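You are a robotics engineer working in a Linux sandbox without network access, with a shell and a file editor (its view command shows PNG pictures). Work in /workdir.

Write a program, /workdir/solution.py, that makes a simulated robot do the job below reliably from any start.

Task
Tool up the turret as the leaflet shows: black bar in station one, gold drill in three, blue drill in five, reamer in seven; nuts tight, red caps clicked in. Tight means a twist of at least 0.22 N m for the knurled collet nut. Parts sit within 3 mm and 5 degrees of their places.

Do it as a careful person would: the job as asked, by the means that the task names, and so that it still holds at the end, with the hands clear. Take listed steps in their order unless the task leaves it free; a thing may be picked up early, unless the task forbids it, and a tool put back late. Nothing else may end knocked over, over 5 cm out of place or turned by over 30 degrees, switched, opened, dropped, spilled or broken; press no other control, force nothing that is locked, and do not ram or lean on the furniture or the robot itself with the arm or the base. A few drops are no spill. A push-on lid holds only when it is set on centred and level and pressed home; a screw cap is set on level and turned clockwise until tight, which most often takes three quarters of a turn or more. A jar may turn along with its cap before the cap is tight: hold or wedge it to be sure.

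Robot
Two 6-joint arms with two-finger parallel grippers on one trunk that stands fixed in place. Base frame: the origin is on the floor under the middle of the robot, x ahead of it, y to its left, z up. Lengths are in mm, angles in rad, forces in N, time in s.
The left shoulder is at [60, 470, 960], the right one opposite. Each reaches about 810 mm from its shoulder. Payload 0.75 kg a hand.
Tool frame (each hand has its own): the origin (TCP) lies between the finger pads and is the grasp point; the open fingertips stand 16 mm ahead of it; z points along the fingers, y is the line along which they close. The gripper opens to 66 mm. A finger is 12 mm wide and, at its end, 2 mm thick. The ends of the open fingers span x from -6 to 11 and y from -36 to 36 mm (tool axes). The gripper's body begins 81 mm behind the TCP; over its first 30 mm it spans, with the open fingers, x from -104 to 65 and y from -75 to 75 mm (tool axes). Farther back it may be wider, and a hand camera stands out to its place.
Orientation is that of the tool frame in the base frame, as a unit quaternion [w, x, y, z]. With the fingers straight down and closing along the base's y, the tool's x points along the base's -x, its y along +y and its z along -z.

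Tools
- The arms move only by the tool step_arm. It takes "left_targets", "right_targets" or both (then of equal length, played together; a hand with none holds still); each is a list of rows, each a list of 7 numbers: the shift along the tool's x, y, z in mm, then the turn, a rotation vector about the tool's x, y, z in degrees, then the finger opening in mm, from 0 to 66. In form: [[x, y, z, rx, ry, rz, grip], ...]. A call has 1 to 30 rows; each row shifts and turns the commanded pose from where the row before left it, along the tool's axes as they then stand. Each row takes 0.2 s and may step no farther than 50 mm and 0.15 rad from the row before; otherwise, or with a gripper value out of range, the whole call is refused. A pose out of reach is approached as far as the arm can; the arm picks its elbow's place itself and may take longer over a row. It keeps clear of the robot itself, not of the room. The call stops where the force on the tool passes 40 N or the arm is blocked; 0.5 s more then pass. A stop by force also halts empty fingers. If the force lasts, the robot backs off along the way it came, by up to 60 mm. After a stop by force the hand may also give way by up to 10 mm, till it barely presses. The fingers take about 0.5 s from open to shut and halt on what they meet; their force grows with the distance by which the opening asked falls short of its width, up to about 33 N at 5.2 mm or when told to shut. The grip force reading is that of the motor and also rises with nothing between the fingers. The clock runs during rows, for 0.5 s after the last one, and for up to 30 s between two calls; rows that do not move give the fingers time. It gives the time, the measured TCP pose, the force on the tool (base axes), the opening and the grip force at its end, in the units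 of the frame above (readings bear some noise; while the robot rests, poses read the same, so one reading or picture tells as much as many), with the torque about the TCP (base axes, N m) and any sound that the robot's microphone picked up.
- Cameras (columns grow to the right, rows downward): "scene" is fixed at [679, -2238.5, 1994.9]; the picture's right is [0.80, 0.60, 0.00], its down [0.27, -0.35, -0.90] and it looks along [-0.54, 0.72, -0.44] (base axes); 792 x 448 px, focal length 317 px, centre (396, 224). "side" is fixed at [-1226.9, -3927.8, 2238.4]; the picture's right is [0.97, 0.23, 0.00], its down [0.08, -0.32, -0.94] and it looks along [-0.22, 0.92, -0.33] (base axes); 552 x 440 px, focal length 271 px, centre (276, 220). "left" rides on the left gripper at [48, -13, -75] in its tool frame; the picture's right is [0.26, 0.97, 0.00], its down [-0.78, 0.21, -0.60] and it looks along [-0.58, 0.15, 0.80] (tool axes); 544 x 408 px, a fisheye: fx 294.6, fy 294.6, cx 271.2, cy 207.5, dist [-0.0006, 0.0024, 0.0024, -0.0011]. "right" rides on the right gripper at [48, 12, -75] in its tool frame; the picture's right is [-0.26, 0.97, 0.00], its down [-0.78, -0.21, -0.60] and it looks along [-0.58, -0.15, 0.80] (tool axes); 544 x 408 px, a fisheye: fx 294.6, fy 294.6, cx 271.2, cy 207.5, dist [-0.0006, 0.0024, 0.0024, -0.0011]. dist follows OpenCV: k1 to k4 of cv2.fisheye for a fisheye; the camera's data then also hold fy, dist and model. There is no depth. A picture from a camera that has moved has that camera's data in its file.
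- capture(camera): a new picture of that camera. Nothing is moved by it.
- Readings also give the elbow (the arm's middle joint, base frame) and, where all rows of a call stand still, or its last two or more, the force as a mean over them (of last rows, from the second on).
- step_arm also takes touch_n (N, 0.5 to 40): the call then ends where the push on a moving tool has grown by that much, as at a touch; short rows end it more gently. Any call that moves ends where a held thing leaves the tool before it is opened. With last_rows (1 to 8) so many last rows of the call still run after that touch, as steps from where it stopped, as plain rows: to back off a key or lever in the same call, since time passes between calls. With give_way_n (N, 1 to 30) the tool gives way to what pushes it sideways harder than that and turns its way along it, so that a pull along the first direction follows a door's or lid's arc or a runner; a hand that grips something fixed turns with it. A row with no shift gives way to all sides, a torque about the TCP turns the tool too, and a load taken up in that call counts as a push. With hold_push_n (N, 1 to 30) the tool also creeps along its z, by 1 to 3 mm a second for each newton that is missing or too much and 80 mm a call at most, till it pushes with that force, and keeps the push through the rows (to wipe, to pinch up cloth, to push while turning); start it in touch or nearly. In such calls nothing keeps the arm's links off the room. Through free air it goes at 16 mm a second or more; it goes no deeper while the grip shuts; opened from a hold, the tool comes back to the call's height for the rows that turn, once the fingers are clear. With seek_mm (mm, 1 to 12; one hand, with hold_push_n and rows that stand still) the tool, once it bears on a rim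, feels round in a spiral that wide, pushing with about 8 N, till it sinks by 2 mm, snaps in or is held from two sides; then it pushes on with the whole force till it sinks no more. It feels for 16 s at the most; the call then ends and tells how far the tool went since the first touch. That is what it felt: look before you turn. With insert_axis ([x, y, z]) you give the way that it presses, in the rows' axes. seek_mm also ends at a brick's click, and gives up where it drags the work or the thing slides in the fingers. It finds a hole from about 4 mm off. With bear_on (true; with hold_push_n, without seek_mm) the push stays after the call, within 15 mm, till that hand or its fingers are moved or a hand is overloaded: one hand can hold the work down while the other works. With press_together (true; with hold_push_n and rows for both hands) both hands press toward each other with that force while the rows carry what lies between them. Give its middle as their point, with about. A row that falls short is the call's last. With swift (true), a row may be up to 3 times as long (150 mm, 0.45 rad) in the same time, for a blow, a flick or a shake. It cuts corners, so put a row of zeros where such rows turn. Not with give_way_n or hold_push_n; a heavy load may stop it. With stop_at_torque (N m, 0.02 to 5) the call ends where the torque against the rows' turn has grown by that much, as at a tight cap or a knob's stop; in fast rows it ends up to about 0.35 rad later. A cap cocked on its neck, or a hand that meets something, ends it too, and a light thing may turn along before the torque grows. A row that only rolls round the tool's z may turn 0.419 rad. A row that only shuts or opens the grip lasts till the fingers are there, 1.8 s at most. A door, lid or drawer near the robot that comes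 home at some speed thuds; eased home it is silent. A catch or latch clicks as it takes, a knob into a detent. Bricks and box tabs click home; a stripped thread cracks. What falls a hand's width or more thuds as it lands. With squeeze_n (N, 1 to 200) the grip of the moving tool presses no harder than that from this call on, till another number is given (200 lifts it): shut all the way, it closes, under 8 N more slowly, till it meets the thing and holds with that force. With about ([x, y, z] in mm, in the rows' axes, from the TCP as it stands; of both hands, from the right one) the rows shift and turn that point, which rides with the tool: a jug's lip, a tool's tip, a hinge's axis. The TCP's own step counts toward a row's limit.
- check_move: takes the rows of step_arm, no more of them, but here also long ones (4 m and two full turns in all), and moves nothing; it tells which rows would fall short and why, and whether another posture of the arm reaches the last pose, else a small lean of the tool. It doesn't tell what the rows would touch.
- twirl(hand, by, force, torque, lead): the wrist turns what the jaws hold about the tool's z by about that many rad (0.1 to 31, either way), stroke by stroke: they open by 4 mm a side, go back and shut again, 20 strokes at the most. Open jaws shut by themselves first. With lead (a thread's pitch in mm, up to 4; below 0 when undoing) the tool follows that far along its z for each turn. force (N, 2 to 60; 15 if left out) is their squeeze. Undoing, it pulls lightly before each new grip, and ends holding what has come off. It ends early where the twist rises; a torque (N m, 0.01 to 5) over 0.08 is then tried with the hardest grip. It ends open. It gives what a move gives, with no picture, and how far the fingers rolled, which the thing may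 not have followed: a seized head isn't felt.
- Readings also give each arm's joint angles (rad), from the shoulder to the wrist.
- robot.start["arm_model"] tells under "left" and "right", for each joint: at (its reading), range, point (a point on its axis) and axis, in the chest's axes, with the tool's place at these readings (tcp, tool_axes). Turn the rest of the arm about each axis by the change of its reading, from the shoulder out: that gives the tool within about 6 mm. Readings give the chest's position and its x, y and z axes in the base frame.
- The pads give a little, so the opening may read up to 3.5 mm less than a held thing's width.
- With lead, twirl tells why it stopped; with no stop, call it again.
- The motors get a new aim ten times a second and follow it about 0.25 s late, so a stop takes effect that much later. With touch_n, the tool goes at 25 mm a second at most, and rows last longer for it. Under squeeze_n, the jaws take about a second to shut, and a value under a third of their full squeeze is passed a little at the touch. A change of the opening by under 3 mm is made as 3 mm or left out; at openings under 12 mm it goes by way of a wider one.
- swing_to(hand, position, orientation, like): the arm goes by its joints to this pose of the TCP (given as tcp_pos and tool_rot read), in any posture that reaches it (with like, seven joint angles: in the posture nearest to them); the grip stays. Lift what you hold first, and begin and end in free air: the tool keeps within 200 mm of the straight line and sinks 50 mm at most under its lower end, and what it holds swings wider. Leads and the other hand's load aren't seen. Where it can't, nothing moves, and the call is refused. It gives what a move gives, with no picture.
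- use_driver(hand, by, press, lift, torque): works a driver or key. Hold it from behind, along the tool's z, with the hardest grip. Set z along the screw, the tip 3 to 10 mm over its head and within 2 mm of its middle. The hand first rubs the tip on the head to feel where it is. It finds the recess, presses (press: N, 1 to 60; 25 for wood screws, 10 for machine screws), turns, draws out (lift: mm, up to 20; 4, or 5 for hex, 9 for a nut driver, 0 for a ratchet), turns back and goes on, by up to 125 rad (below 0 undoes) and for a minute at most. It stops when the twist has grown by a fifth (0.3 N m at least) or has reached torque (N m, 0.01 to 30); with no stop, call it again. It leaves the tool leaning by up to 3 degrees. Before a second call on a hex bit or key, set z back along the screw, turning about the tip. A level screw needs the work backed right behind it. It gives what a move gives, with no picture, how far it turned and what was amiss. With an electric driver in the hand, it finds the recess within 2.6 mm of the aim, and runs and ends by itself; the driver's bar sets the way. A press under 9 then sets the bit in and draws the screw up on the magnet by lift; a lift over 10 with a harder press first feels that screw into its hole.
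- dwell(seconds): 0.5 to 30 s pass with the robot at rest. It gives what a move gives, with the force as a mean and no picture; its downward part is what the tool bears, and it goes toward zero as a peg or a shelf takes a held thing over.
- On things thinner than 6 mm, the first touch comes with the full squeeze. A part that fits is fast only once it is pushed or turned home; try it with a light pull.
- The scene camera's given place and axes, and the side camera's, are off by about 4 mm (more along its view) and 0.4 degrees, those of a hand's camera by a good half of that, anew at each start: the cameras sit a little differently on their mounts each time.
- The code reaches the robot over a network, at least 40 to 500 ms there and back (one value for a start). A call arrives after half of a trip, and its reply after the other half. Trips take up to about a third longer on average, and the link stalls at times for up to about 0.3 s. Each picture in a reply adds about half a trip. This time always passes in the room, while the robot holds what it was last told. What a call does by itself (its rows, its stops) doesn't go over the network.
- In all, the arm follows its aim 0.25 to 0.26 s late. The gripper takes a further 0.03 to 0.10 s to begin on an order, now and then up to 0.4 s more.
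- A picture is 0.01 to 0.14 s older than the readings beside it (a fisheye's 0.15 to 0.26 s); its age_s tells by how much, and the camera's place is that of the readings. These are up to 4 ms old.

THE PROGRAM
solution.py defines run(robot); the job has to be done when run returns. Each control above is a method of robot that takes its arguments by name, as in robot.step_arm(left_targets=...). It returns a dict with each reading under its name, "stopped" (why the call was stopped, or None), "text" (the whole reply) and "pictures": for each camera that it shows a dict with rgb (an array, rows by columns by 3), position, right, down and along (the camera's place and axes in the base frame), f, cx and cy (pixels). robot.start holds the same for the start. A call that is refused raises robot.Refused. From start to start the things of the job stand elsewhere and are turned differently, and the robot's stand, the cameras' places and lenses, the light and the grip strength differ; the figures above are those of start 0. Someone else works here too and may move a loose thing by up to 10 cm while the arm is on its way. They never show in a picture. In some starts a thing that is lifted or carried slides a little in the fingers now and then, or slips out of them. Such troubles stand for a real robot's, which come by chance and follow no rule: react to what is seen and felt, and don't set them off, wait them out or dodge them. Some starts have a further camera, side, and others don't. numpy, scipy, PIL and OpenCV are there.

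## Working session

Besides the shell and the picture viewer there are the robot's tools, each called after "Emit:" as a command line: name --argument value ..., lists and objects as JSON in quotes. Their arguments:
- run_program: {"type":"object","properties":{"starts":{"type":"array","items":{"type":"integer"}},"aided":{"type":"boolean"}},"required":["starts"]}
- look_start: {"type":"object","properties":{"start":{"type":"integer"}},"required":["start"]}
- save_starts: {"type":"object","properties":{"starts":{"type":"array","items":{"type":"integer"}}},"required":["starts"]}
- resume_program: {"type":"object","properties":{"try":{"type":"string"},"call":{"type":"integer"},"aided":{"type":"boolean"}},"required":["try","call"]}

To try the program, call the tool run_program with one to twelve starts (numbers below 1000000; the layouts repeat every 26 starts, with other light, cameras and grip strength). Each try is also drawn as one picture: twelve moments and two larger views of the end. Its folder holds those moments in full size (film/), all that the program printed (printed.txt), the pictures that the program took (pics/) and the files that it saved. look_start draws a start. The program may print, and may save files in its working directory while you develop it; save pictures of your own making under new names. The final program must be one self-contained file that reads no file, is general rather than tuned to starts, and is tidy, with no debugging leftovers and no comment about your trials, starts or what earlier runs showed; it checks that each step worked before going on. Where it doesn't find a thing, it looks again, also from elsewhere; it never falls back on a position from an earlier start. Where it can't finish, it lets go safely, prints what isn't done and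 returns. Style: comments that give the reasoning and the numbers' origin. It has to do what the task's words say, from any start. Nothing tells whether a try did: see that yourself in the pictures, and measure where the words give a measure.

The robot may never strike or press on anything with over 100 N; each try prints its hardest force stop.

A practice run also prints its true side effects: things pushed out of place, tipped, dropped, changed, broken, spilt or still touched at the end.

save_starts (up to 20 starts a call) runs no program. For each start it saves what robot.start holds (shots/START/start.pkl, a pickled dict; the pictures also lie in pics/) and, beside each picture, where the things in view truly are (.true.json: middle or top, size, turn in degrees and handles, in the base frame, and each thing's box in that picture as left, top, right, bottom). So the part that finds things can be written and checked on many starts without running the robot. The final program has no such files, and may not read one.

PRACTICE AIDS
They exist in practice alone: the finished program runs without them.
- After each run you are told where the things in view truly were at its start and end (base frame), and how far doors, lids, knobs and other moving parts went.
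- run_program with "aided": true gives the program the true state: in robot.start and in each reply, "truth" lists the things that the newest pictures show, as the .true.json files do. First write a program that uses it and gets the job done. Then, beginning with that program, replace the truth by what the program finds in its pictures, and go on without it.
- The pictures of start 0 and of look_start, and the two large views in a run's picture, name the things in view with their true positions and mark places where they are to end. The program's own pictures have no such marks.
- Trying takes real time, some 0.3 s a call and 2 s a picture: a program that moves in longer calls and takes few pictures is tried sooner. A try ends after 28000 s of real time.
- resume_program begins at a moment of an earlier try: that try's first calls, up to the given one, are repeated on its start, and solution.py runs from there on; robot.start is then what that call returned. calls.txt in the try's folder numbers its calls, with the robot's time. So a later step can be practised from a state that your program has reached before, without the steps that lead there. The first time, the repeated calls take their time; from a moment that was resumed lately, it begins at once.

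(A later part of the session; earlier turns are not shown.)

```bash
cd /workdir && cat src/a_geom.py src/b_vision.py src/c_bench.py
```

```text
import itertools
import math
from functools import cached_property, lru_cache

import cv2
import numpy as np
from scipy.spatial.transform import Rotation

# Lengths are in mm and angles in rad, in the robot's base frame, unless a name says otherwise.
HANDS = ("left", "right")
OTHER = {"left": "right", "right": "left"}
UP = np.array([0.0, 0.0, 1.0])
DEG = math.pi / 180


# ---------------------------------------------------------------------------------- geometry
def norm(v):
    return math.sqrt(float(np.dot(v, v)))


def unit(v):
    return np.asarray(v, float) / (norm(v) + 1e-12)


def cross(a, b):
    a, b = np.asarray(a), np.asarray(b)
    return np.stack([a[..., 1] * b[..., 2] - a[..., 2] * b[..., 1],
                     a[..., 2] * b[..., 0] - a[..., 0] * b[..., 2],
                     a[..., 0] * b[..., 1] - a[..., 1] * b[..., 0]], -1)


def wrap(a):
    return (a + math.pi) % (2 * math.pi) - math.pi


def angle_between(a, b):
    return math.atan2(norm(cross(a, b)), float(np.dot(a, b)))


def turn(w):
    """The rotation matrix of a rotation vector."""
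    return cv2.Rodrigues(np.asarray(w, float))[0]


def turn_of(R):
    return Rotation.from_matrix(R).as_rotvec()


def turn_onto(a, b):
    """The least rotation that takes direction a to direction b."""
    axis = cross(a, b)
    return turn((unit(axis) if norm(axis) > 1e-9 else across(a)[0]) * angle_between(a, b))


def about_z(a):
    c, s = math.cos(a), math.sin(a)
    return np.array([[c, -s, 0], [s, c, 0], [0, 0, 1.0]])


def about_y(a):
    c, s = math.cos(a), math.sin(a)
    return np.array([[c, 0, s], [0, 1.0, 0], [-s, 0, c]])


def across(axis):
    """Two unit vectors square to the axis and to each other."""
    u = unit(cross(UP if abs(axis[2]) < 0.9 else [0, 1.0, 0], axis))
    return u, cross(axis, u)


def heading(v):
    return math.atan2(v[1], v[0])


def flat(a):
    return np.array([math.cos(a), math.sin(a), 0.0])


def along(axis):
    """Axes with z along this one and y level."""
    return about_z(heading(axis)) @ about_y(angle_between(UP, axis))


class Pose:
    """A rigid frame: p is its origin, the columns of R are its axes."""

    def __init__(self, p, R=None):
        self.p = np.array(p, float)
        self.R = np.eye(3) if R is None else R

    def __matmul__(self, other):
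        return Pose(self.p + self.R @ other.p, self.R @ other.R)

    def __call__(self, points):
        return np.asarray(points, float) @ self.R.T + self.p

    def inv(self):
        return Pose(-self.R.T @ self.p, self.R.T)

    def shifted(self, d):
        return Pose(self.p + d, self.R)

    def nudged(self, step):
        """Shifted by step[:3] and turned about its own origin by the rotation vector step[3:]."""
        return Pose(self.p + step[:3], turn(step[3:]) @ self.R)

    def turned(self, R, centre):
        return Pose(centre + R @ (self.p - centre), R @ self.R)

    def step_to(self, other):
        return np.r_[other.p - self.p, turn_of(other.R @ self.R.T)]


def aimed(towards, lean):
    """Tool axes with the fingers down, leaning so that they point towards that heading.

    The fingers close level. With a lean above 0 the camera is under the hand.
    """
    return about_z(towards) @ about_y(-lean) @ np.diag([-1.0, 1.0, -1.0])


# -------------------------------------------------------------------------------- kinematics
# The links of robot.start["arm_model"], folded back to zero joint angles: a shoulder, an offset
# elbow and a wrist whose three axes meet. The arms are mirror images, hence the sign.
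UPPER_ARM = np.array([59.6, 0.0, 300.0])
FOREARM, WRIST_TO_TCP = 300.0, 199.7
MIRROR = {"left": -1, "right": 1}
SHOULDER = {"left": np.array([60.0, 470.0, 960.0]), "right": np.array([60.0, -470.0, 960.0])}
REAL_JOINTS = [0, 1, 3, 4, 5, 6]  # the third of the seven readings is no joint
# Plans keep within the joints' ranges less a reserve, which is for the corrections on the way. The
# elbow and the wrist also keep from going straight, where a small move needs a large one of a joint.
JOINT_LOW = np.array([-1.9, -1.7, 0.38, -2.9, 0.20, -2.97])
JOINT_HIGH = np.array([1.9, 1.18, 2.95, 2.9, 2.14, 2.97])
JOINT_RESERVE = np.array([0.07, 0.07, 0.15, 0.07, 0.07, 0.07])


def links(hand, q):
    """The tool's pose, the joints' places (shoulder, elbow, wrist) and their six axes."""
    s = MIRROR[hand]
    R1 = about_z(s * q[0])
    R2 = R1 @ about_y(q[1])
    R3 = R2 @ about_y(q[2])
    R4 = R3 @ about_z(s * q[3])
    R6 = R4 @ about_y(q[4]) @ about_z(s * q[5])
    elbow = SHOULDER[hand] + R2 @ UPPER_ARM
    wrist = elbow + R3[:, 2] * FOREARM
    axes = np.array([s * UP, R1[:, 1], R1[:, 1], s * R3[:, 2], R4[:, 1], s * R6[:, 2]])
    return Pose(wrist + R6[:, 2] * WRIST_TO_TCP, R6), np.array([SHOULDER[hand], elbow, wrist]), axes


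def forward(hand, q):
    return links(hand, q)[0]


def jacobian(hand, q, point=None):
    """Shift of the point (the TCP if none is given) and turn of the tool for each joint."""
    tool, places, axes = links(hand, q)
    lever = (tool.p if point is None else point) - places[[0, 0, 1, 2, 2, 2]]
    return np.hstack([cross(axes, lever), axes]).T


def inverse(hand, pose):
    """The joint angles for a tool pose, elbow up and wrist bent down; None if it is too far."""
    s = MIRROR[hand]
    w = pose.p - pose.R[:, 2] * WRIST_TO_TCP - SHOULDER[hand]
    upper, offset = norm(UPPER_ARM), math.atan2(UPPER_ARM[0], UPPER_ARM[2])
    c = (w @ w - upper ** 2 - FOREARM ** 2) / (2 * upper * FOREARM)
    if abs(c) > 1:
        return None
    bend = math.acos(c)
    swing = heading(w)
    lift = (math.atan2(math.hypot(w[0], w[1]), w[2]) - offset
            - math.atan2(FOREARM * math.sin(bend), upper + FOREARM * c))
    M = (about_z(swing) @ about_y(lift + bend + offset)).T @ pose.R
    return np.array([s * swing, lift, bend + offset, s * math.atan2(M[1, 2], M[0, 2]),
                     math.acos(max(-1.0, min(1.0, M[2, 2]))), s * math.atan2(M[2, 1], -M[2, 0])])


def joint_room(q):
    """How far the nearest joint is from the end of its usable range; below 0 outside it."""
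    return -1.0 if q is None else float(min((q - JOINT_LOW).min(), (JOINT_HIGH - q).min()))


def beyond_reserve(q):
    return q is None or bool(((q < JOINT_LOW - JOINT_RESERVE) | (q > JOINT_HIGH + JOINT_RESERVE)).any())


# ------------------------------------------------------------------------------------ solids
class Prism:
    """An upright convex prism; corners go counter-clockwise in the frame of the pose."""

    def __init__(self, name, pose, corners, low, high):
        self.name, self.pose, self.low, self.high = name, pose, low, high
        self.corners = np.asarray(corners, float)
        sides = np.roll(self.corners, -1, 0) - self.corners
        out = np.c_[sides[:, 1], -sides[:, 0], np.zeros(len(sides))]
        out /= np.linalg.norm(out, axis=1)[:, None]
        self.normals = np.vstack([out, UP, -UP]) @ pose.R.T
        self.offsets = np.r_[(out[:, :2] * self.corners).sum(1), high, -low] + self.normals @ pose.p
        middle = self.corners.mean(0)
        self.centre = pose([*middle, (low + high) / 2])
        self.reach = math.hypot(np.linalg.norm(self.corners - middle, axis=1).max(), (high - low) / 2)

    def distance(self, points):
        d = points @ self.normals.T - self.offsets
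        side, top = d[..., :-2].max(-1), d[..., -2:].max(-1)
        return np.where((side > 0) & (top > 0), np.hypot(side, top), np.maximum(side, top))

    def hides(self, eye, points, grow=0.0):
        """Whether the line from the eye to each point passes through the solid."""
        gap = self.offsets + grow - self.normals @ eye
        rate = (points - eye) @ self.normals.T
        t = gap / np.where(np.abs(rate) < 1e-9, 1e-9, rate)
        enter = np.where(rate < 0, t, 0).max(-1)
        leave = np.where(rate >= 0, t, 1).min(-1)
        return np.maximum(enter, 0) < np.minimum(leave, 1)


class Rod:
    """A cylinder from the foot along the axis."""

    def __init__(self, name, foot, axis, length, radius):
        self.name, self.foot, self.axis, self.length, self.radius = name, foot, axis, length, radius
        self.centre = foot + axis * length / 2
        self.reach = math.hypot(radius, length / 2)

    def distance(self, points):
        d = points - self.centre
        along = d @ self.axis
        side = np.sqrt(np.maximum((d * d).sum(-1) - along ** 2, 0)) - self.radius
        end = np.abs(along) - self.length / 2
        return np.where((side > 0) & (end > 0), np.hypot(side, end), np.maximum(side, end))

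    def hides(self, eye, points, grow=0.0):
        e, d = eye - self.centre, points - eye
        e_along, d_along = e @ self.axis, d @ self.axis
        d_along = np.where(np.abs(d_along) < 1e-9, 1e-9, d_along)
        a = np.maximum((d * d).sum(-1) - d_along ** 2, 1e-9)
        b = d @ e - d_along * e_along
        disc = b * b - a * (e @ e - e_along ** 2 - (self.radius + grow) ** 2)
        root = np.sqrt(np.maximum(disc, 0))
        half = self.length / 2 + grow
        t1, t2 = (-half - e_along) / d_along, (half - e_along) / d_along
        enter = np.maximum(np.maximum((-b - root) / a, np.minimum(t1, t2)), 0)
        leave = np.minimum(np.minimum((-b + root) / a, np.maximum(t1, t2)), 1)
        return (disc > 0) & (enter < leave)


def rectangle(x0, x1, y0, y1):
    return [(x0, y0), (x1, y0), (x1, y1), (x0, y1)]


def hidden(solids, eye, points, grow=0.0):
    out = np.zeros(points.shape[:-1], bool)
    if out.size == 0:
        return out
    cloud = points.reshape(-1, 3)
    middle = cloud.mean(0)
    spread = np.sqrt(((cloud - middle) ** 2).sum(1).max())
    sight = middle - eye
    for solid in solids:
        t = min(1.0, max(0.0, (solid.centre - eye) @ sight / (sight @ sight)))
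        if norm(eye + t * sight - solid.centre) < solid.reach + spread + 2 * abs(grow):
            out |= solid.hides(eye, points, grow)
    return out


# ------------------------------------------------------------------------------------ camera
# Where each camera is meant to sit on its hand: the figures of the robot's description, with one
# more digit from the pictures' own data.
MOUNTS = {hand: Pose([47.75, 12.65 * s, -74.5], Rotation.from_matrix(np.array(
    [[-0.2567 * s, 0.9665, 0], [-0.7751, -0.2060 * s, -0.5972], [-0.5773, -0.1532 * s, 0.8020]]).T).as_matrix())
    for hand, s in MIRROR.items()}


class Lens:
    """OpenCV's fisheye model, in the camera's own axes (right, down, along)."""

    def __init__(self, picture):
        self.f = np.array([picture["f"], picture.get("fy", picture["f"])], float)
        self.c = np.array([picture["cx"], picture["cy"]], float)
        self.k = [float(k) for k in picture["dist"]]
        self.height, self.width = picture["rgb"].shape[:2]

    def _stretch(self, theta):
        t, k = theta * theta, self.k
        return 1 + t * (k[0] + t * (k[1] + t * (k[2] + t * k[3])))

    def project(self, points):
        r = np.hypot(points[..., 0], points[..., 1]) + 1e-9
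        theta = np.arctan2(r, points[..., 2])
        scale = theta * self._stretch(np.minimum(theta, 1.3)) / r
        return points[..., :2] * scale[..., None] * self.f + self.c

    def rays(self, pixels):
        d = (np.asarray(pixels, float) - self.c) / self.f
        bent = np.hypot(d[..., 0], d[..., 1]) + 1e-9
        theta = bent / self._stretch(bent / self._stretch(bent))
        return np.concatenate([d * (np.sin(theta) / bent)[..., None], np.cos(theta)[..., None]], -1)


def sample(image, pixels, how=cv2.INTER_LINEAR):
    """The image's values at an array of pixel places; 0 outside it."""
    places = np.ascontiguousarray(pixels, np.float32).reshape(-1, 2)
    count = len(places)
    padded = np.zeros((count // 1024 + 1, 1024, 2), np.float32)
    padded.reshape(-1, 2)[:count] = np.clip(places, -1e4, 1e4)
    values = cv2.remap(image, padded, None, how).reshape(padded.size // 2, -1)[:count]
    return values.reshape(pixels.shape[:-1] + image.shape[2:])


# One finger as convex pieces (blade, knuckle, foot), in tool axes with y counted outward from the
# jaw. Triangulated from the hand cameras' pictures, with the opening as the base line.
TIP_BACK, TIP_FRONT, TIP_OUTER = np.array([(-1.1, 0, 16.3), (8.7, 0.05, 16.4), (8.55, 1.7, 16.8)])
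BLADE_HEEL, BLADE_RIDGE = np.array([(-27.4, 7.3, -54.8), (14.0, 14.3, -11.2)])
FINGER_PIECES = [
    np.array([TIP_BACK, TIP_FRONT, TIP_OUTER, BLADE_HEEL, BLADE_RIDGE, (-24, 20, -55), (18, 5.5, -41), (20, 27, -41.5)]),
    np.array([(17.5 + 10 * math.cos(a), y, -49.5 + 10 * math.sin(a)) for y in (6.3, 26.8) for a in np.arange(12) / 1.9]),
    np.array([(x, y, z) for x, z in ((-27, -55), (22, -55), (26, -72), (-20, -78)) for y in (7, 29)], float)]


def finger_points(points, side, opening):
    return (points + [0, opening / 2, 0]) * [1, side, 1]


class View:
    """A hand camera's picture, with the camera's true pose as well as it is known."""

    def __init__(self, hand, picture, q, opening):
        self.hand, self.q, self.opening = hand, q, opening
        self.lens = Lens(picture)
        self.rgb = np.ascontiguousarray(picture["rgb"][..., :3], np.uint8)
        self.camera = self.tool = self.free = None
        self.blockers = []  # the other arm and the load, which hide what is behind them
        self.anchored = False

    @property
    def image(self):
        return smoothed(self)

    @cached_property
    def blurred(self):
        return cv2.GaussianBlur(self.rgb, (0, 0), 1.0)

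    def place(self, camera, mount):
        self.camera, self.tool = camera, camera @ mount.inv()

    def mask_fingers(self, mount, margin=4):
        """Marks as free the pixels that show neither a finger nor the lens's dark rim."""
        lens = self.lens
        free = np.zeros((lens.height, lens.width), np.uint8)
        cv2.circle(free, (round(lens.c[0]), round(lens.c[1])), round(1.04 * lens.f[0]), 1, -1)
        share = np.linspace(0, 1, 7)[:, None, None, None]
        for side in (-1, 1):
            for piece in FINGER_PIECES:
                corners = mount.inv()(finger_points(piece, side, self.opening))
                # Straight edges bow in a fisheye, so points along them go into the outline too.
                cloud = (corners[:, None] * share + corners[None] * (1 - share)).reshape(-1, 3)
                cv2.fillConvexPoly(free, cv2.convexHull(np.round(lens.project(cloud)).astype(np.int32)), 0)
        disc = cv2.getStructuringElement(cv2.MORPH_ELLIPSE, (2 * margin + 1, 2 * margin + 1))
        self.free = cv2.erode(free, disc, borderValue=0)

    def project(self, points, camera=None):
        camera = camera or self.camera
        return self.lens.project((np.asarray(points, float) - camera.p) @ camera.R)

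    def shows(self, points):
        return sample(self.free, self.project(points), cv2.INTER_NEAREST) > 0

    def on_level(self, pixels, z):
        rays = self.lens.rays(pixels) @ self.camera.R.T
        return self.camera.p + rays * ((z - self.camera.p[2]) / np.minimum(rays[..., 2], -1e-3))[..., None]
< truncated lines 373-436 >
...ixels = view.project(edges.points, camera)
    slope = (view.project(edges.points[:, None] + 0.05 * np.eye(3), camera) - pixels[:, None]) / 0.05
    way = np.einsum("nk,nkd->nd", edges.way, slope)
    way /= np.linalg.norm(way, axis=1)[:, None] + 1e-9
    normal = np.c_[-way[:, 1], way[:, 0]]
    return pixels, normal, np.einsum("nkd,nd->nk", slope, normal)


def find_edges(view, camera, edges, reach, masked=True):
    """Looks across each model edge for the picture's edge, up to reach pixels each way.

    Returns its offset in pixels, a weight from 0 to 1, the pixels for each mm that the point
    moves, and whether the point could be looked at.
    """
    pixels, normal, gain = edge_frames(view, camera, edges)
    steps = np.arange(-math.ceil(reach) - 2, math.ceil(reach) + 3, dtype=float)
    places = pixels[:, None] + steps[:, None] * normal[:, None]
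    along = np.c_[normal[:, 1], -normal[:, 0]][:, None]
    profile = sum(sample(view.image, places + k * along) for k in (-1.0, 0.0, 1.0)) / 3
    change = (profile[:, 2:] - profile[:, :-2]) / 2
    strength = np.sqrt((change ** 2).mean(2))
    darker = np.sign((edges.side * gain).sum(1))[:, None]
    strength = np.where(darker * change.mean(2) > 0, 0, strength)
    free = view.free if masked else np.ones_like(view.free)
    clear = sample(free, places[:, 1:-1], cv2.INTER_NEAREST) > 0
    before, middle, after = strength[:, :-2], strength[:, 1:-1], strength[:, 2:]
    peak = (middle >= before) & (middle > after) & clear[:, 1:-1]
    # The root keeps a strong stray edge from outbidding the near one.
    merit = np.where(peak, np.sqrt(middle) * np.exp(-0.5 * (steps[2:-2] / (0.7 * reach)) ** 2), 0)
    rows, best = np.arange(len(pixels)), merit.argmax(1)
    a, b, c = before[rows, best], middle[rows, best], after[rows, best]
    offset = steps[2:-2][best] + np.clip(0.5 * (a - c) / np.minimum(a - 2 * b + c, -1e-6), -0.5, 0.5)
    seen = clear[:, clear.shape[1] // 2]
    # Grain gives slopes of up to 1.5 levels a pixel; from 7.5 on an edge counts in full.
    weight = np.clip((b - 1.5) / 6, 0, 1) * (merit[rows, best] > 0) * seen
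    return offset, weight, gain, seen


EDGE_NOISE = 1.0  # pixels; more than one point's scatter, as neighbours share their errors


def robust_step(rows, offset, weight, scale, prior, prior_step):
    """Least squares for rows @ step = offset with a prior, far points counting less and less.

    Returns the step, and the information matrix and vector that the edges alone give.
    """
    step = np.zeros(rows.shape[1])
    for width in (2 * scale, scale, scale):
        w = weight / (1 + ((offset - rows @ step) / width) ** 2) ** 2 / EDGE_NOISE ** 2
        information, vector = (rows.T * w) @ rows, (rows.T * w) @ offset
        step = np.linalg.solve(information + prior, vector + prior @ prior_step)
    return step, information, vector


def agreement(offset, weight, seen):
    """The share of the points in view that lie on an edge of the picture."""
    return float((np.minimum(2 * weight, 1) * np.exp(-0.5 * (offset / 0.9) ** 2)).sum() / max(seen.sum(), 1))


def fit_camera(view, camera, doubt, edges, reaches, start=None, masked=True):
    """Moves the camera till the edges fall on those of its picture.

    Returns the pose, the edges' information about it, their agreement and how many were in view.
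    """
    prior, fitted = np.linalg.inv(doubt), start or camera
    for reach in reaches:
        offset, weight, gain, seen = find_edges(view, fitted, edges, reach, masked)
        rows = -np.hstack([gain, cross(edges.points - fitted.p, gain)])
        step, information, vector = robust_step(rows, offset, weight, 0.4 * reach, prior, fitted.step_to(camera))
        fitted = fitted.nudged(step)
    pull = vector - information @ step
    return fitted, (information, pull), agreement(offset - rows @ step, weight, seen), int(seen.sum())


# ------------------------------------------------------------------------------- the fixtures
# Measured from calibrated hand camera pictures, in the bench's frame: its origin is on the table
# under the turret's middle, and station one lies towards -x.
TURRET_TOP, TURRET_APOTHEM, STATION_CIRCLE, STATION_RADIUS = 62.0, 116.1, 83.0, 10.25
HUB_RADIUS, HUB_TOP = 32.6, 65.3
OCTAGON = [TURRET_APOTHEM / math.cos(math.pi / 8) * flat((k + 0.5) * math.pi / 4)[:2] for k in range(8)]
# name: outline, top, holes, their radius
RACKS = {
    "holder rack": (rectangle(-45.3, 115.3, 164.8, 325.4), 43.6,
                    [(x, y) for x in (-5.1, 74.8) for y in (204.8, 284.7)], 10.8),
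    "small rack": (rectangle(-137.1, -12.7, -414.4, -165.5), 22.0,
                   [(x, y) for x in (-44.4, -106.2) for y in (-196.7, -258.5, -320.3, -382.1)], 10.65),
    "tool rack": (rectangle(32.3, 87.8, -385.2, -164.5), 33.0, [], 0.0)}
TOOL_SLOTS = [np.array([60.0, y, 5.0]) for y in (-192.5, -247.5, -302.5, -357.5)]
TABLE = rectangle(-215, 480, -595, 595)
LEAFLET_WIDTH, LEAFLET_DEPTH, LEAFLET_HEIGHT = 420.0, 193.0, 265.0


def station(number):
    """The middle of a station's mouth; they count counter-clockwise from the front."""
    return TURRET_TOP * UP - STATION_CIRCLE * flat((number - 1) * math.pi / 4)


def fixture_solids(bench):
    return [Prism("turret", bench, OCTAGON, 0, TURRET_TOP),
            Prism("turret base", bench, rectangle(-100, 100, -100, 100), 0, 10),
            Rod("hub", bench(UP * TURRET_TOP), UP, HUB_TOP - TURRET_TOP, HUB_RADIUS)
            ] + [Prism(name, bench, rack[0], 0, rack[1]) for name, rack in RACKS.items()]


def room_solids(bench, leaflet):
    """The bench with all that stands on and round it; leaflet is the middle of its front edge."""
    half, slope = LEAFLET_WIDTH / 2, math.hypot(LEAFLET_DEPTH, LEAFLET_HEIGHT)
    sheet = bench @ leaflet @ Pose(np.zeros(3), about_y(math.atan2(LEAFLET_DEPTH, LEAFLET_HEIGHT)))
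    return fixture_solids(bench) + [
        Prism("leaflet", sheet, rectangle(-2, 30, -half, half), 0, slope),
        Prism("leaflet base", bench @ leaflet, rectangle(0, LEAFLET_DEPTH, -half, half), 0, 4),
        Prism("table", bench, TABLE, -60, 0),
        Prism("tool chest", bench, rectangle(-50, 500, 625, 1400), -700, 235)]


def outline(corners, z, bright_inside):
    lines = []
    for a, b in zip(corners, np.roll(corners, -1, 0)):
        way = unit([*(b - np.asarray(a)), 0])
        lines.append(Edges.line([*a, z] + 3 * way, [*b, z] - 3 * way, 6, bright_inside * cross(way, UP)))
    return Edges.joined(lines)


@lru_cache(maxsize=None)
def fixture_edges():
    edges = [outline(OCTAGON, TURRET_TOP, 0), Edges.circle(UP * HUB_TOP, HUB_RADIUS, 36, 1)]
    edges += [Edges.circle(station(n), STATION_RADIUS, 18, 1) for n in range(1, 9)]
    for corners, top, holes, radius in RACKS.values():
        edges.append(outline(corners, top, 1))
        edges += [Edges.circle(np.array([*hole, top]), radius, 12, 1) for hole in holes]
    return Edges.joined(edges)


def visible_fixture_edges(view, bench, solids):
    edges = fixture_edges().moved(bench)
    eye = view.camera.p
    # The hub's near rim lies between two dark faces; only its far half is an edge of the picture.
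    on_hub = np.abs(edges.points[:, 2] - bench.p[2] - HUB_TOP) < 0.5
    edges = edges[~(on_hub & (((eye - edges.points) * edges.side).sum(1) < 0))]
    edges = edges[view.shows(edges.points)]
    lifted = edges.points + 0.6 * UP
    return edges[~hidden(fixture_solids(bench), eye, lifted) & ~hidden(solids, eye, lifted, 2.0)]


def find_turret(view, top):
    """Looks for the ring of black station mouths, as it would lie on the level z = top.

    Returns the pixels of the mouths, their station numbers and the ring's middle; or None.
    """
    size = 1.5
    xs, ys = np.arange(150, 850, size), np.arange(-450, 450, size)
    grid = np.stack([*np.meshgrid(xs, ys, indexing="ij"), np.full((len(xs), len(ys)), top)], -1)
    pixels = view.project(grid)
    grey = sample(view.image, pixels).max(-1)
    free = sample(view.free, pixels, cv2.INTER_NEAREST)
    # Closing with a disc wider than a mouth gives the brightness of the steel round it.
    around = cv2.morphologyEx(grey, cv2.MORPH_CLOSE, cv2.getStructuringElement(cv2.MORPH_ELLIPSE, (23, 23)))
    _, _, boxes, centres = cv2.connectedComponentsWithStats(((grey < 0.6 * around) & (free > 0)).astype(np.uint8))
    area = boxes[:, 4] * size ** 2 / (math.pi * STATION_RADIUS ** 2)
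    fill, aspect = boxes[:, 4] / np.maximum(boxes[:, 2] * boxes[:, 3], 1), boxes[:, 2] / np.maximum(boxes[:, 3], 1)
    keep = (area > 0.5) & (area < 1.7) & (fill > 0.65) & (aspect > 0.65) & (aspect < 1.55)
    spots = np.c_[xs[0] + centres[keep, 1] * size, ys[0] + centres[keep, 0] * size] @ [1, 1j]
    ring = np.array([station(n)[:2] @ [1, 1j] for n in range(1, 9)])
    best = None
    for a in spots:
        for b in spots:
            for n in range(8):
                # Two spots taken as the next but one stations fix the ring's size and turn. The
                # camera's pose is some degrees off as yet, so both may be off too.
                scale = (b - a) / (ring[(n + 2) % 8] - ring[n])
                if not 0.85 < abs(scale) < 1.18 or abs(np.angle(scale)) > math.pi / 8:
                    continue
                middle = a - scale * ring[n]
                gaps = np.abs(middle + scale * ring[:, None] - spots)
                hit = gaps.min(1) < 9
                merit = hit.sum() - gaps.min(1)[hit].mean() / 9
                if hit.sum() >= 5 and (best is None or merit > best[0]):
                    best = merit, spots[gaps.argmin(1)[hit]], np.flatnonzero(hit) + 1, middle
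    if best is None:
        return None
    _, found, numbers, middle = best
    points = np.c_[found.real, found.imag, np.full(len(found), top)]
    return view.project(points), numbers, np.array([middle.real, middle.imag, top])


# -------------------------------------------------------------------------------- calibration
def spread(mm, degrees):
    return np.r_[np.broadcast_to(mm, 3), np.broadcast_to(degrees, 3) * DEG]


class Calibration:
    """Where hands, cameras and bench truly are, from every picture that shows the fixtures.

    The readings come from the motors. What they are off by is, to about 0.1 degrees and 0.3 mm,
    a fixed angle at each joint. Each arm thus has 18 unknowns: six joint offsets, the camera's
    place on its mount and the arm's on the trunk. The bench has four: its place and its turn.
    So that what has been found stays valid, the bench is kept where it was first seen, and what
    is learnt of its place moves the robot instead.
    """

    ARM_DOUBT = np.r_[np.array([1.5, 1.0, 1.0, 4.0, 3.0, 4.0]) * DEG, spread([2, 2, 3], 0.3), spread(2.0, 0.3)]
    BENCH_DOUBT = np.array([500, 500, 30, 0.3])
    PICTURE_DOUBT = np.diag(spread(0.5, 0.12) ** 2)  # play in the joints, steps of their encoders

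    def __init__(self):
        self.guess = np.zeros(40)
        self.x = np.zeros(40)
        self.prior = np.diag(np.r_[self.ARM_DOUBT, self.ARM_DOUBT, self.BENCH_DOUBT] ** -2.0)
        self.doubt = np.linalg.inv(self.prior)
        self.sightings = []
        self.mount_sightings = []
        self.bench = Pose(np.zeros(3))
        self.mounts, self.trunks = {}, {}
        self.update()

    def arm(self, hand):
        return self.x[18 * HANDS.index(hand):][:18]

    def put_bench(self, origin):
        self.x[36:39] = self.guess[36:39] = origin
        self.bench = Pose(origin)
        self.update()

    def update(self):
        robot = self.bench @ Pose(self.x[36:39], about_z(self.x[39])).inv()
        for hand in HANDS:
            error = self.arm(hand)
            self.mounts[hand] = MOUNTS[hand].nudged(error[6:12])
            self.trunks[hand] = robot @ Pose(error[12:15]) @ Pose(np.zeros(3)).turned(turn(error[15:]), SHOULDER[hand])

    def tool(self, hand, q):
        """The tool's true pose at these joint readings."""
        return self.trunks[hand] @ forward(hand, q + self.arm(hand)[:6])

    def camera(self, hand, q):
        """The camera's true pose, and how it moves against the bench with each unknown."""
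        tool, mount, trunk = self.tool(hand, q), self.mounts[hand], self.trunks[hand]
        camera = tool @ mount
        J = np.zeros((6, 40))
        own = J[:, 18 * HANDS.index(hand):][:, :18]
        own[:, :6] = jacobian(hand, q + self.arm(hand)[:6], trunk.inv()(camera.p))
        own[:3, 6:9] = own[3:, 9:12] = tool.R
        own[:, 12:] = np.eye(6)
        own[:3, 15:] = cross(np.eye(3), camera.p - SHOULDER[hand]).T
        J[:3, 36:39] = -np.eye(3)
        J[:, 39] = -np.r_[cross(UP, camera.p - self.bench.p), UP]
        return camera, J

    def predict(self, hand, q):
        camera, J = self.camera(hand, q)
        return camera, J @ self.doubt @ J.T + self.PICTURE_DOUBT

    def add(self, hand, q, camera, information, pull):
        """Takes in a camera pose that was fitted to the fixtures."""
        # Without its prior the fit would have ended here; a picture's own errors cap its weight.
        camera = camera.nudged(np.linalg.solve(information + np.diag(spread(30, 6) ** -2), pull))
        information = information @ np.linalg.inv(np.eye(6) + self.PICTURE_DOUBT @ information)
        self.sightings.append((hand, q, camera, information))
        # The first pictures were taken from all over; of the later ones the newest are enough.
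        del self.sightings[40:-60]
        self.solve(4 if len(self.sightings) < 8 else 1)

    def add_mount(self, hand, mount, information):
        """Takes in a place of the camera that was fitted to the fingers."""
        floor = np.diag(spread(0.4, 0.3) ** 2)
        information = information @ np.linalg.inv(np.eye(6) + floor @ information)
        self.mount_sightings.append((hand, mount, information))
        self.solve(1)

    def solve(self, rounds):
        for _ in range(rounds):
            A, b = self.prior.copy(), self.prior @ (self.guess - self.x)
            for hand, q, seen, information in self.sightings:
                camera, J = self.camera(hand, q)
                miss = camera.step_to(seen)
                # A picture that was fitted wrongly must not drag the others along.
                weight = 1.0 if len(self.sightings) < 8 else 1 / (1 + miss @ information @ miss / 25)
                A += weight * J.T @ information @ J
                b += weight * J.T @ information @ miss
            for hand, mount, information in self.mount_sightings:
                at = slice(18 * HANDS.index(hand) + 6, 18 * HANDS.index(hand) + 12)
                A[at, at] += information
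                b[at] += information @ self.mounts[hand].step_to(mount)
            self.doubt = np.linalg.inv(A)
            self.x = self.x + self.doubt @ b
            self.update()

    def joints(self, hand, tool):
        """The joint readings at which the tool truly has this pose; None if it is too far."""
        q = inverse(hand, self.trunks[hand].inv() @ tool)
        return None if q is None else q - self.arm(hand)[:6]
```

```bash
cd /workdir && cat src/d_parts.py src/e_room.py
```

```text
# ---------------------------------------------------------------------------------- the parts
class Kind:
    """A turned part. Its own frame has the origin at the foot and z along the axis.

    sections lists, from the foot up, each one's top, its radius at the bottom and at the top.
    grips are the heights to hold it at, best first; coloured is the stretch that has its colour.
    bore is the radius of the hole in its top, foot_bore that of a different one in its foot.
    """

    def __init__(self, name, colour, sections, bore, grips, coloured=None, foot_bore=0):
        self.name, self.colour, self.grips, self.bore, self.foot_bore = name, colour, grips, bore, foot_bore
        tops = [top for top, _, _ in sections]
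        self.sections = [(low, *section) for low, section in zip([0.0] + tops, sections)]
        self.length = tops[-1]
        self.coloured = coloured or (0.0, self.length)
        self.radius = max(r for _, _, r in sections)
        self.stands = self.length < 10 * self.radius_at(0)  # what is more slender needs a hole to stand in

    def radius_at(self, z):
        low, top, first, last = next((s for s in self.sections if z <= s[1]), self.sections[-1])
        return first + (last - first) * (z - low) / (top - low)

    def rods(self, pose):
        return [Rod(self.name, pose(UP * low), pose.R[:, 2], top - low, max(first, last))
                for low, top, first, last in self.sections]

    @cached_property
    def balls(self):
        out = []
        for low, top, first, last in self.sections:
            size = min(6.0, (top - low) / 2)
            ring = max(first, last) - size
            for z in np.linspace(low + size, top - size, math.ceil((top - low) / (1.6 * size))):
                out += [(*(ring * flat(a))[:2], z, size)
                        for a in np.linspace(0, 2 * math.pi, 1 + round(4.5 * ring / size), endpoint=False)]
        return np.array(out)

    @cached_property
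    def core(self):
        """Points that lie inside the outline from any side."""
        return np.array([UP * z + 0.55 * self.radius_at(z) * flat(1.7 * k)
                         for k, z in enumerate(np.linspace(self.coloured[0] + 3, self.coloured[1] - 3, 40))])

    def lying_axis(self, towards):
        """The axis of the part as it lies on its side, with its top end towards that heading."""
        slants = np.arange(50, 111) * DEG
        heights = [self.resting(about_y(a)[:, 2], np.zeros(3))(UP * self.balance)[2] for a in slants]
        return about_z(towards) @ about_y(slants[np.argmin(heights)])[:, 2]

    @cached_property
    def balance(self):
        """The height of its centre of mass."""
        return np.average([(low + top) / 2 for low, top, _, _ in self.sections],
                          weights=[(top - low) * (first + last) ** 2 for low, top, first, last in self.sections])

    @cached_property
    def mass(self):
        """Roughly, in kg, as if it were solid steel."""
        return 7.85e-6 * math.pi * sum((top - low) * ((first + last) / 2) ** 2 for low, top, first, last in self.sections)

    def end_for_end(self, pose):
        return pose @ Pose(UP * self.length, about_y(math.pi))

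    def lowest(self, pose):
        """The part's lowest point; on end, the middle of its lower face."""
        axis = pose.R[:, 2]
        down = unit(axis * axis[2] - UP) * (abs(axis[2]) < 0.9999)
        return min((pose.p + z * axis + r * down for low, top, first, last in self.sections
                    for z, r in ((low, first), (top, last))), key=lambda point: point[2])

    def resting(self, axis, place):
        """The pose with this axis that has the middle over the place and the lowest point on its level."""
        pose = Pose(place - axis * self.length / 2, along(axis))
        return pose.shifted(UP * (place[2] - self.lowest(pose)[2]))

    def edges(self, pose, eye, spacing=2.0):
        """The rims and the outline as they show from the eye, in the base frame."""
        eye = pose.inv()(eye)
        found = []
        for i, (low, top, first, last) in enumerate(self.sections):
            below = self.sections[i - 1][3] if i else 0.0
            above = self.sections[i + 1][2:] if i + 1 < len(self.sections) else (0.0, 0.0)
            # A rim shows where the part steps in, or where a chamfer begins.
            for z, r, next_r in ((low, first, below), (top, last, min(above))):
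                if r > next_r + 1:
                    found.append(Edges.circle(UP * z, r, round(2 * math.pi * r / spacing)))
            # Where the line of sight grazes the section, be it a cylinder or a cone.
            grazing = (first + (last - first) * (eye[2] - low) / (top - low)) / (norm(eye[:2]) + 1e-9)
            if abs(grazing) < 0.95 and top - low > 3:
                for side in (-1, 1):
                    out = flat(heading(eye) + side * math.acos(grazing))
                    found.append(Edges.line(first * out + UP * (low + 1), last * out + UP * (top - 1), spacing))
        for z, r, faces_eye in ((self.length, self.bore, eye[2] > self.length), (0.0, self.foot_bore, eye[2] < 0)):
            if r and faces_eye:
                found.append(Edges.circle(UP * z, r, round(2 * math.pi * r / spacing), 1))
        edges = Edges.joined(found)
        body = [Rod(self.name, UP * low, UP, top - low, min(first, last)) for low, top, first, last in self.sections]
        on_bore = edges.side.any(1)
        return edges[on_bore | ~hidden(body, eye, edges.points, -0.15)].moved(pose)


# Measured from close pictures; the diameters also by shutting the fingers on them.
SHANK = 36.5
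BORING_HOLDER = Kind("boring holder", "black", [(SHANK, 9.75, 9.75), (70, 22.8, 22.8)], 9.9, [54, 67, 19, 8], (SHANK, 70))
COLLET_HOLDER = Kind("collet holder", "steel", [(SHANK, 9.75, 9.75), (53.8, 23, 23), (75.5, 15.9, 15.9)], 12.9, [65, 48, 74, 19, 8])
SLEEVE = Kind("reducing sleeve", "brass", [(29, 9.5, 9.5), (39, 15, 15)], 6.2, [38.5, 34, 42])
COLLET = Kind("spring collet", "steel", [(28, 9.3, 12), (36.3, 12, 12), (38, 12, 10.7)], 6.2, [36, 39.5])
NUT = Kind("collet nut", "black", [(25.8, 21, 21)], 8.9, [15, 23], foot_bore=16.4)
CAP = Kind("red cap", "red", [(14.5, 9.0, 9.4), (26, 15.2, 15.2), (27.6, 15.2, 13.5)], 0, [25.5, 20.5, 29, 5])
GOLD_DRILL = Kind("gold drill", "brass", [(108.5, 5.8, 5.8), (112, 5.8, 0.5)], 0, [52, 74, 100])
BLACK_BAR = Kind("black bar", "black", [(98, 5.8, 5.8)], 0, [52, 70, 85])
REAMER = Kind("reamer", "steel", [(102, 5.8, 5.8)], 0, [52, 74, 95])
BLUE_DRILL = Kind("blue drill", "blue", [(74.5, 5.8, 5.8), (80, 5.8, 0.5)], 0, [52, 68])
TOOLS = [GOLD_DRILL, BLACK_BAR, REAMER, BLUE_DRILL]
KIT = 4 * [CAP] + 2 * [COLLET_HOLDER, COLLET, NUT, BORING_HOLDER, SLEEVE] + TOOLS


class Part:
    def __init__(self, kind, pose):
        self.kind = kind
        self.pose = pose  # None while it is held or lost
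        self.grasp = None  # its pose in the frame of the tool that holds it
        self.step = None  # the step of the job that it has been fitted in

    @property
    def middle(self):
        return self.pose(UP * self.kind.length / 2)

    def solids(self, pose=None):
        return self.kind.rods(pose or self.pose)


# ------------------------------------------------------------------------------ keeping clear
def balls_along(a, b, first, last):
    """Overlapping balls (x, y, z, radius) from a to b."""
    a, b = np.r_[a, first], np.r_[b, last]
    return np.linspace(a, b, max(2, math.ceil(norm(b[:3] - a[:3]) / (0.9 * max(first, last))) + 1))


# The hand, as one hand's camera shows the other: fingers, rail, camera, bracket and wrist. The
# balls behind the fingers are 4 mm too large, as the arm's place is less sure than the tool's.
FINGER_BALLS = np.vstack(
    [balls_along((tip, 1.3, 14.6), (pad, 4.5, 0), 1.8, 3.8) for tip, pad in ((0.6, -3.5), (3.8, 2.5), (7.1, 8.5))]
    + [balls_along((pad, 6.3, -6), (root, 16, -50), 5.3, 11) for pad, root in ((-4.5, -17), (2, 0), (8, 18))]
    + [balls_along((-14, 18, -68), (14, 18, -68), 13, 13)])
PALM_BALLS = np.vstack(
    [balls_along((x, -66, -86), (x, 66, -86), 14, 14) for x in (-10, 10)]
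    + [balls_along((30, 11, -85), (51, 13, -82), 12, 14), balls_along((-28, 0, -94), (-28, 0, -120), 16, 20)]
    + [balls_along((-60, y, -122), (-92, y, -112), 18, 19) for y in (-12, 12)]
    + [balls_along((0, 0, -118), (0, 0, -200), 25, 36)]) + [0, 0, 0, 4]
LINK_RADIUS = 42.0


@lru_cache(maxsize=64)
def hand_balls(hand, opening):
    fingers = [(FINGER_BALLS + [0, opening / 2, 0, 0]) * [1, side, 1, 1] for side in (-1, 1)]
    return np.vstack(fingers + [PALM_BALLS * [1, MIRROR[hand], 1, 1]])


def link_balls(places):
    share = np.linspace(0, 1, 7)[:, None]
    points = np.vstack([places[0] + share * (places[1] - places[0]), places[1] + share * (places[2] - places[1])])
    return np.c_[points[4:], np.full(len(points) - 4, LINK_RADIUS)]


def placed(balls, pose):
    return np.c_[pose(balls[:, :3]), balls[:, 3]]


class Balls:
    """A solid made of balls."""

    def __init__(self, name, balls):
        self.name, self.points, self.radii = name, balls[:, :3], balls[:, 3]
        self.centre = self.points.mean(0)
        self.reach = float((np.linalg.norm(self.points - self.centre, axis=1) + self.radii).max())

    def distance(self, points):
        return (np.linalg.norm(points[..., None, :] - self.points, axis=-1) - self.radii).min(-1)

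    def hides(self, eye, points, grow=0.0):
        rays, centres = (points - eye).reshape(-1, 3), self.points - eye
        length = np.linalg.norm(rays, axis=1)[:, None] + 1e-9

        def meets(some, middles, radii):
            along = rays[some] @ middles.T / length[some]
            nearest = np.clip(along, 0, length[some])
            return ((middles ** 2).sum(1) - 2 * along * nearest + nearest ** 2 < (radii + grow) ** 2).any(1)

        out = meets(slice(None), (self.centre - eye)[None], self.reach)
        close = np.flatnonzero(out)
        for some in np.array_split(close, len(close) // 1000 + 1):  # in pieces, to save memory
            out[some] = meets(some, centres, self.radii)
        return out.reshape(points.shape[:-1])


def clearance(balls, solids, enough=40.0):
    """The least gap between the balls and the solids, where that is less than enough."""
    points, radii = balls[:, :3], balls[:, 3]
    low, high = (points - radii[:, None]).min(0), (points + radii[:, None]).max(0)
    least = enough
    for solid in solids:
        if norm(solid.centre - np.clip(solid.centre, low, high)) - solid.reach < least:
            near = ((points - solid.centre) ** 2).sum(1) < (solid.reach + radii + max(least, 0)) ** 2
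            if near.any():
                least = min(least, float((solid.distance(points[near]) - radii[near]).min()))
    return least


# The robot stops short of its own trunk, a plate with a pedestal under each shoulder. These
# bounds are those at which check_move begins to say so.
TRUNK = [Prism("trunk", Pose(np.zeros(3)), rectangle(-250, 180, -590, 590), 700, 840)] + [
    Rod("pedestal", shoulder - 120 * UP, UP, 170, 100) for shoulder in SHOULDER.values()]


def trunk_gap(hand, q):
    """How far the arm is from the trunk by its readings, which are what the robot goes by."""
    tool, places, _ = links(hand, q)
    if min(tool.p[0], places[2, 0]) > 310:
        return math.inf
    return clearance(np.vstack([placed(hand_balls(hand, 50), tool), link_balls(places)]), TRUNK)


def usable(hand, q):
    return joint_room(q) > 0 and trunk_gap(hand, q) > 0


def strain(q, load=0.0):
    """What speaks against a posture: a straight elbow (more so with a load, in kg) or wrist, and joints near their ends."""
    return (max(0.0, 0.9 - q[2]) * 8 + max(0.0, 0.75 - q[2]) * (22 + 120 * load) + max(0.0, 0.6 - q[4]) * 10 + 0.8 * abs(q[3])
            + max(0.0, 0.25 - joint_room(q)) * 10)


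def raised(hand, q, height):
    """The posture that much higher: straight up, or where that would stretch the arm, about the shoulder."""
    if not height:
        return q
    tool = forward(hand, q)
    # At 1130 mm the hand is clear of everything; further up, the wrist would come over the shoulder.
    height = float(np.clip(1130 - tool.p[2], 0, height))
    swing = height / max(norm((tool.p - SHOULDER[hand])[:2]), 200)
    straight_up = inverse(hand, tool.shifted(UP * height))
    if joint_room(straight_up) > 0 and straight_up[2] > 0.8 and np.abs(straight_up - q).max() < 1.2:
        return straight_up
    return np.clip(q + swing * np.array([0, -1, 0, 0, math.cos(q[3]), 0]), JOINT_LOW, JOINT_HIGH)


def peril(bench, first, last):
    """What speaks against carrying a part's lowest point along this line, should it fall on the way.

    The higher it falls from, the farther it rolls: off the table, or to where no arm can take it.
    """
    points = first + np.linspace(0.1, 0.9, 5)[:, None] * (last - first)
    x, y, height = bench.inv()(points).T
    reach = np.min([np.linalg.norm((points - shoulder)[:, :2], axis=1) for shoulder in SHOULDER.values()], 0)
    front, side = np.min(TABLE, 0)
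    room = np.min([x - front, -side - abs(y), 680 - reach], 0).clip(0)
    height = height.clip(0)
    return norm(last - first) * np.mean(0.05 + (height + 20) / (height + 120) * np.exp(-room / (height + 60)))


def between(path, step=0.06):
    """The path with postures put in so that no joint moves more than a step."""
    return [a + (b - a) * share for a, b in zip(path, path[1:])
            for share in np.linspace(0, 1, math.ceil(np.abs(b - a).max() / step) + 1)[1:]]
```

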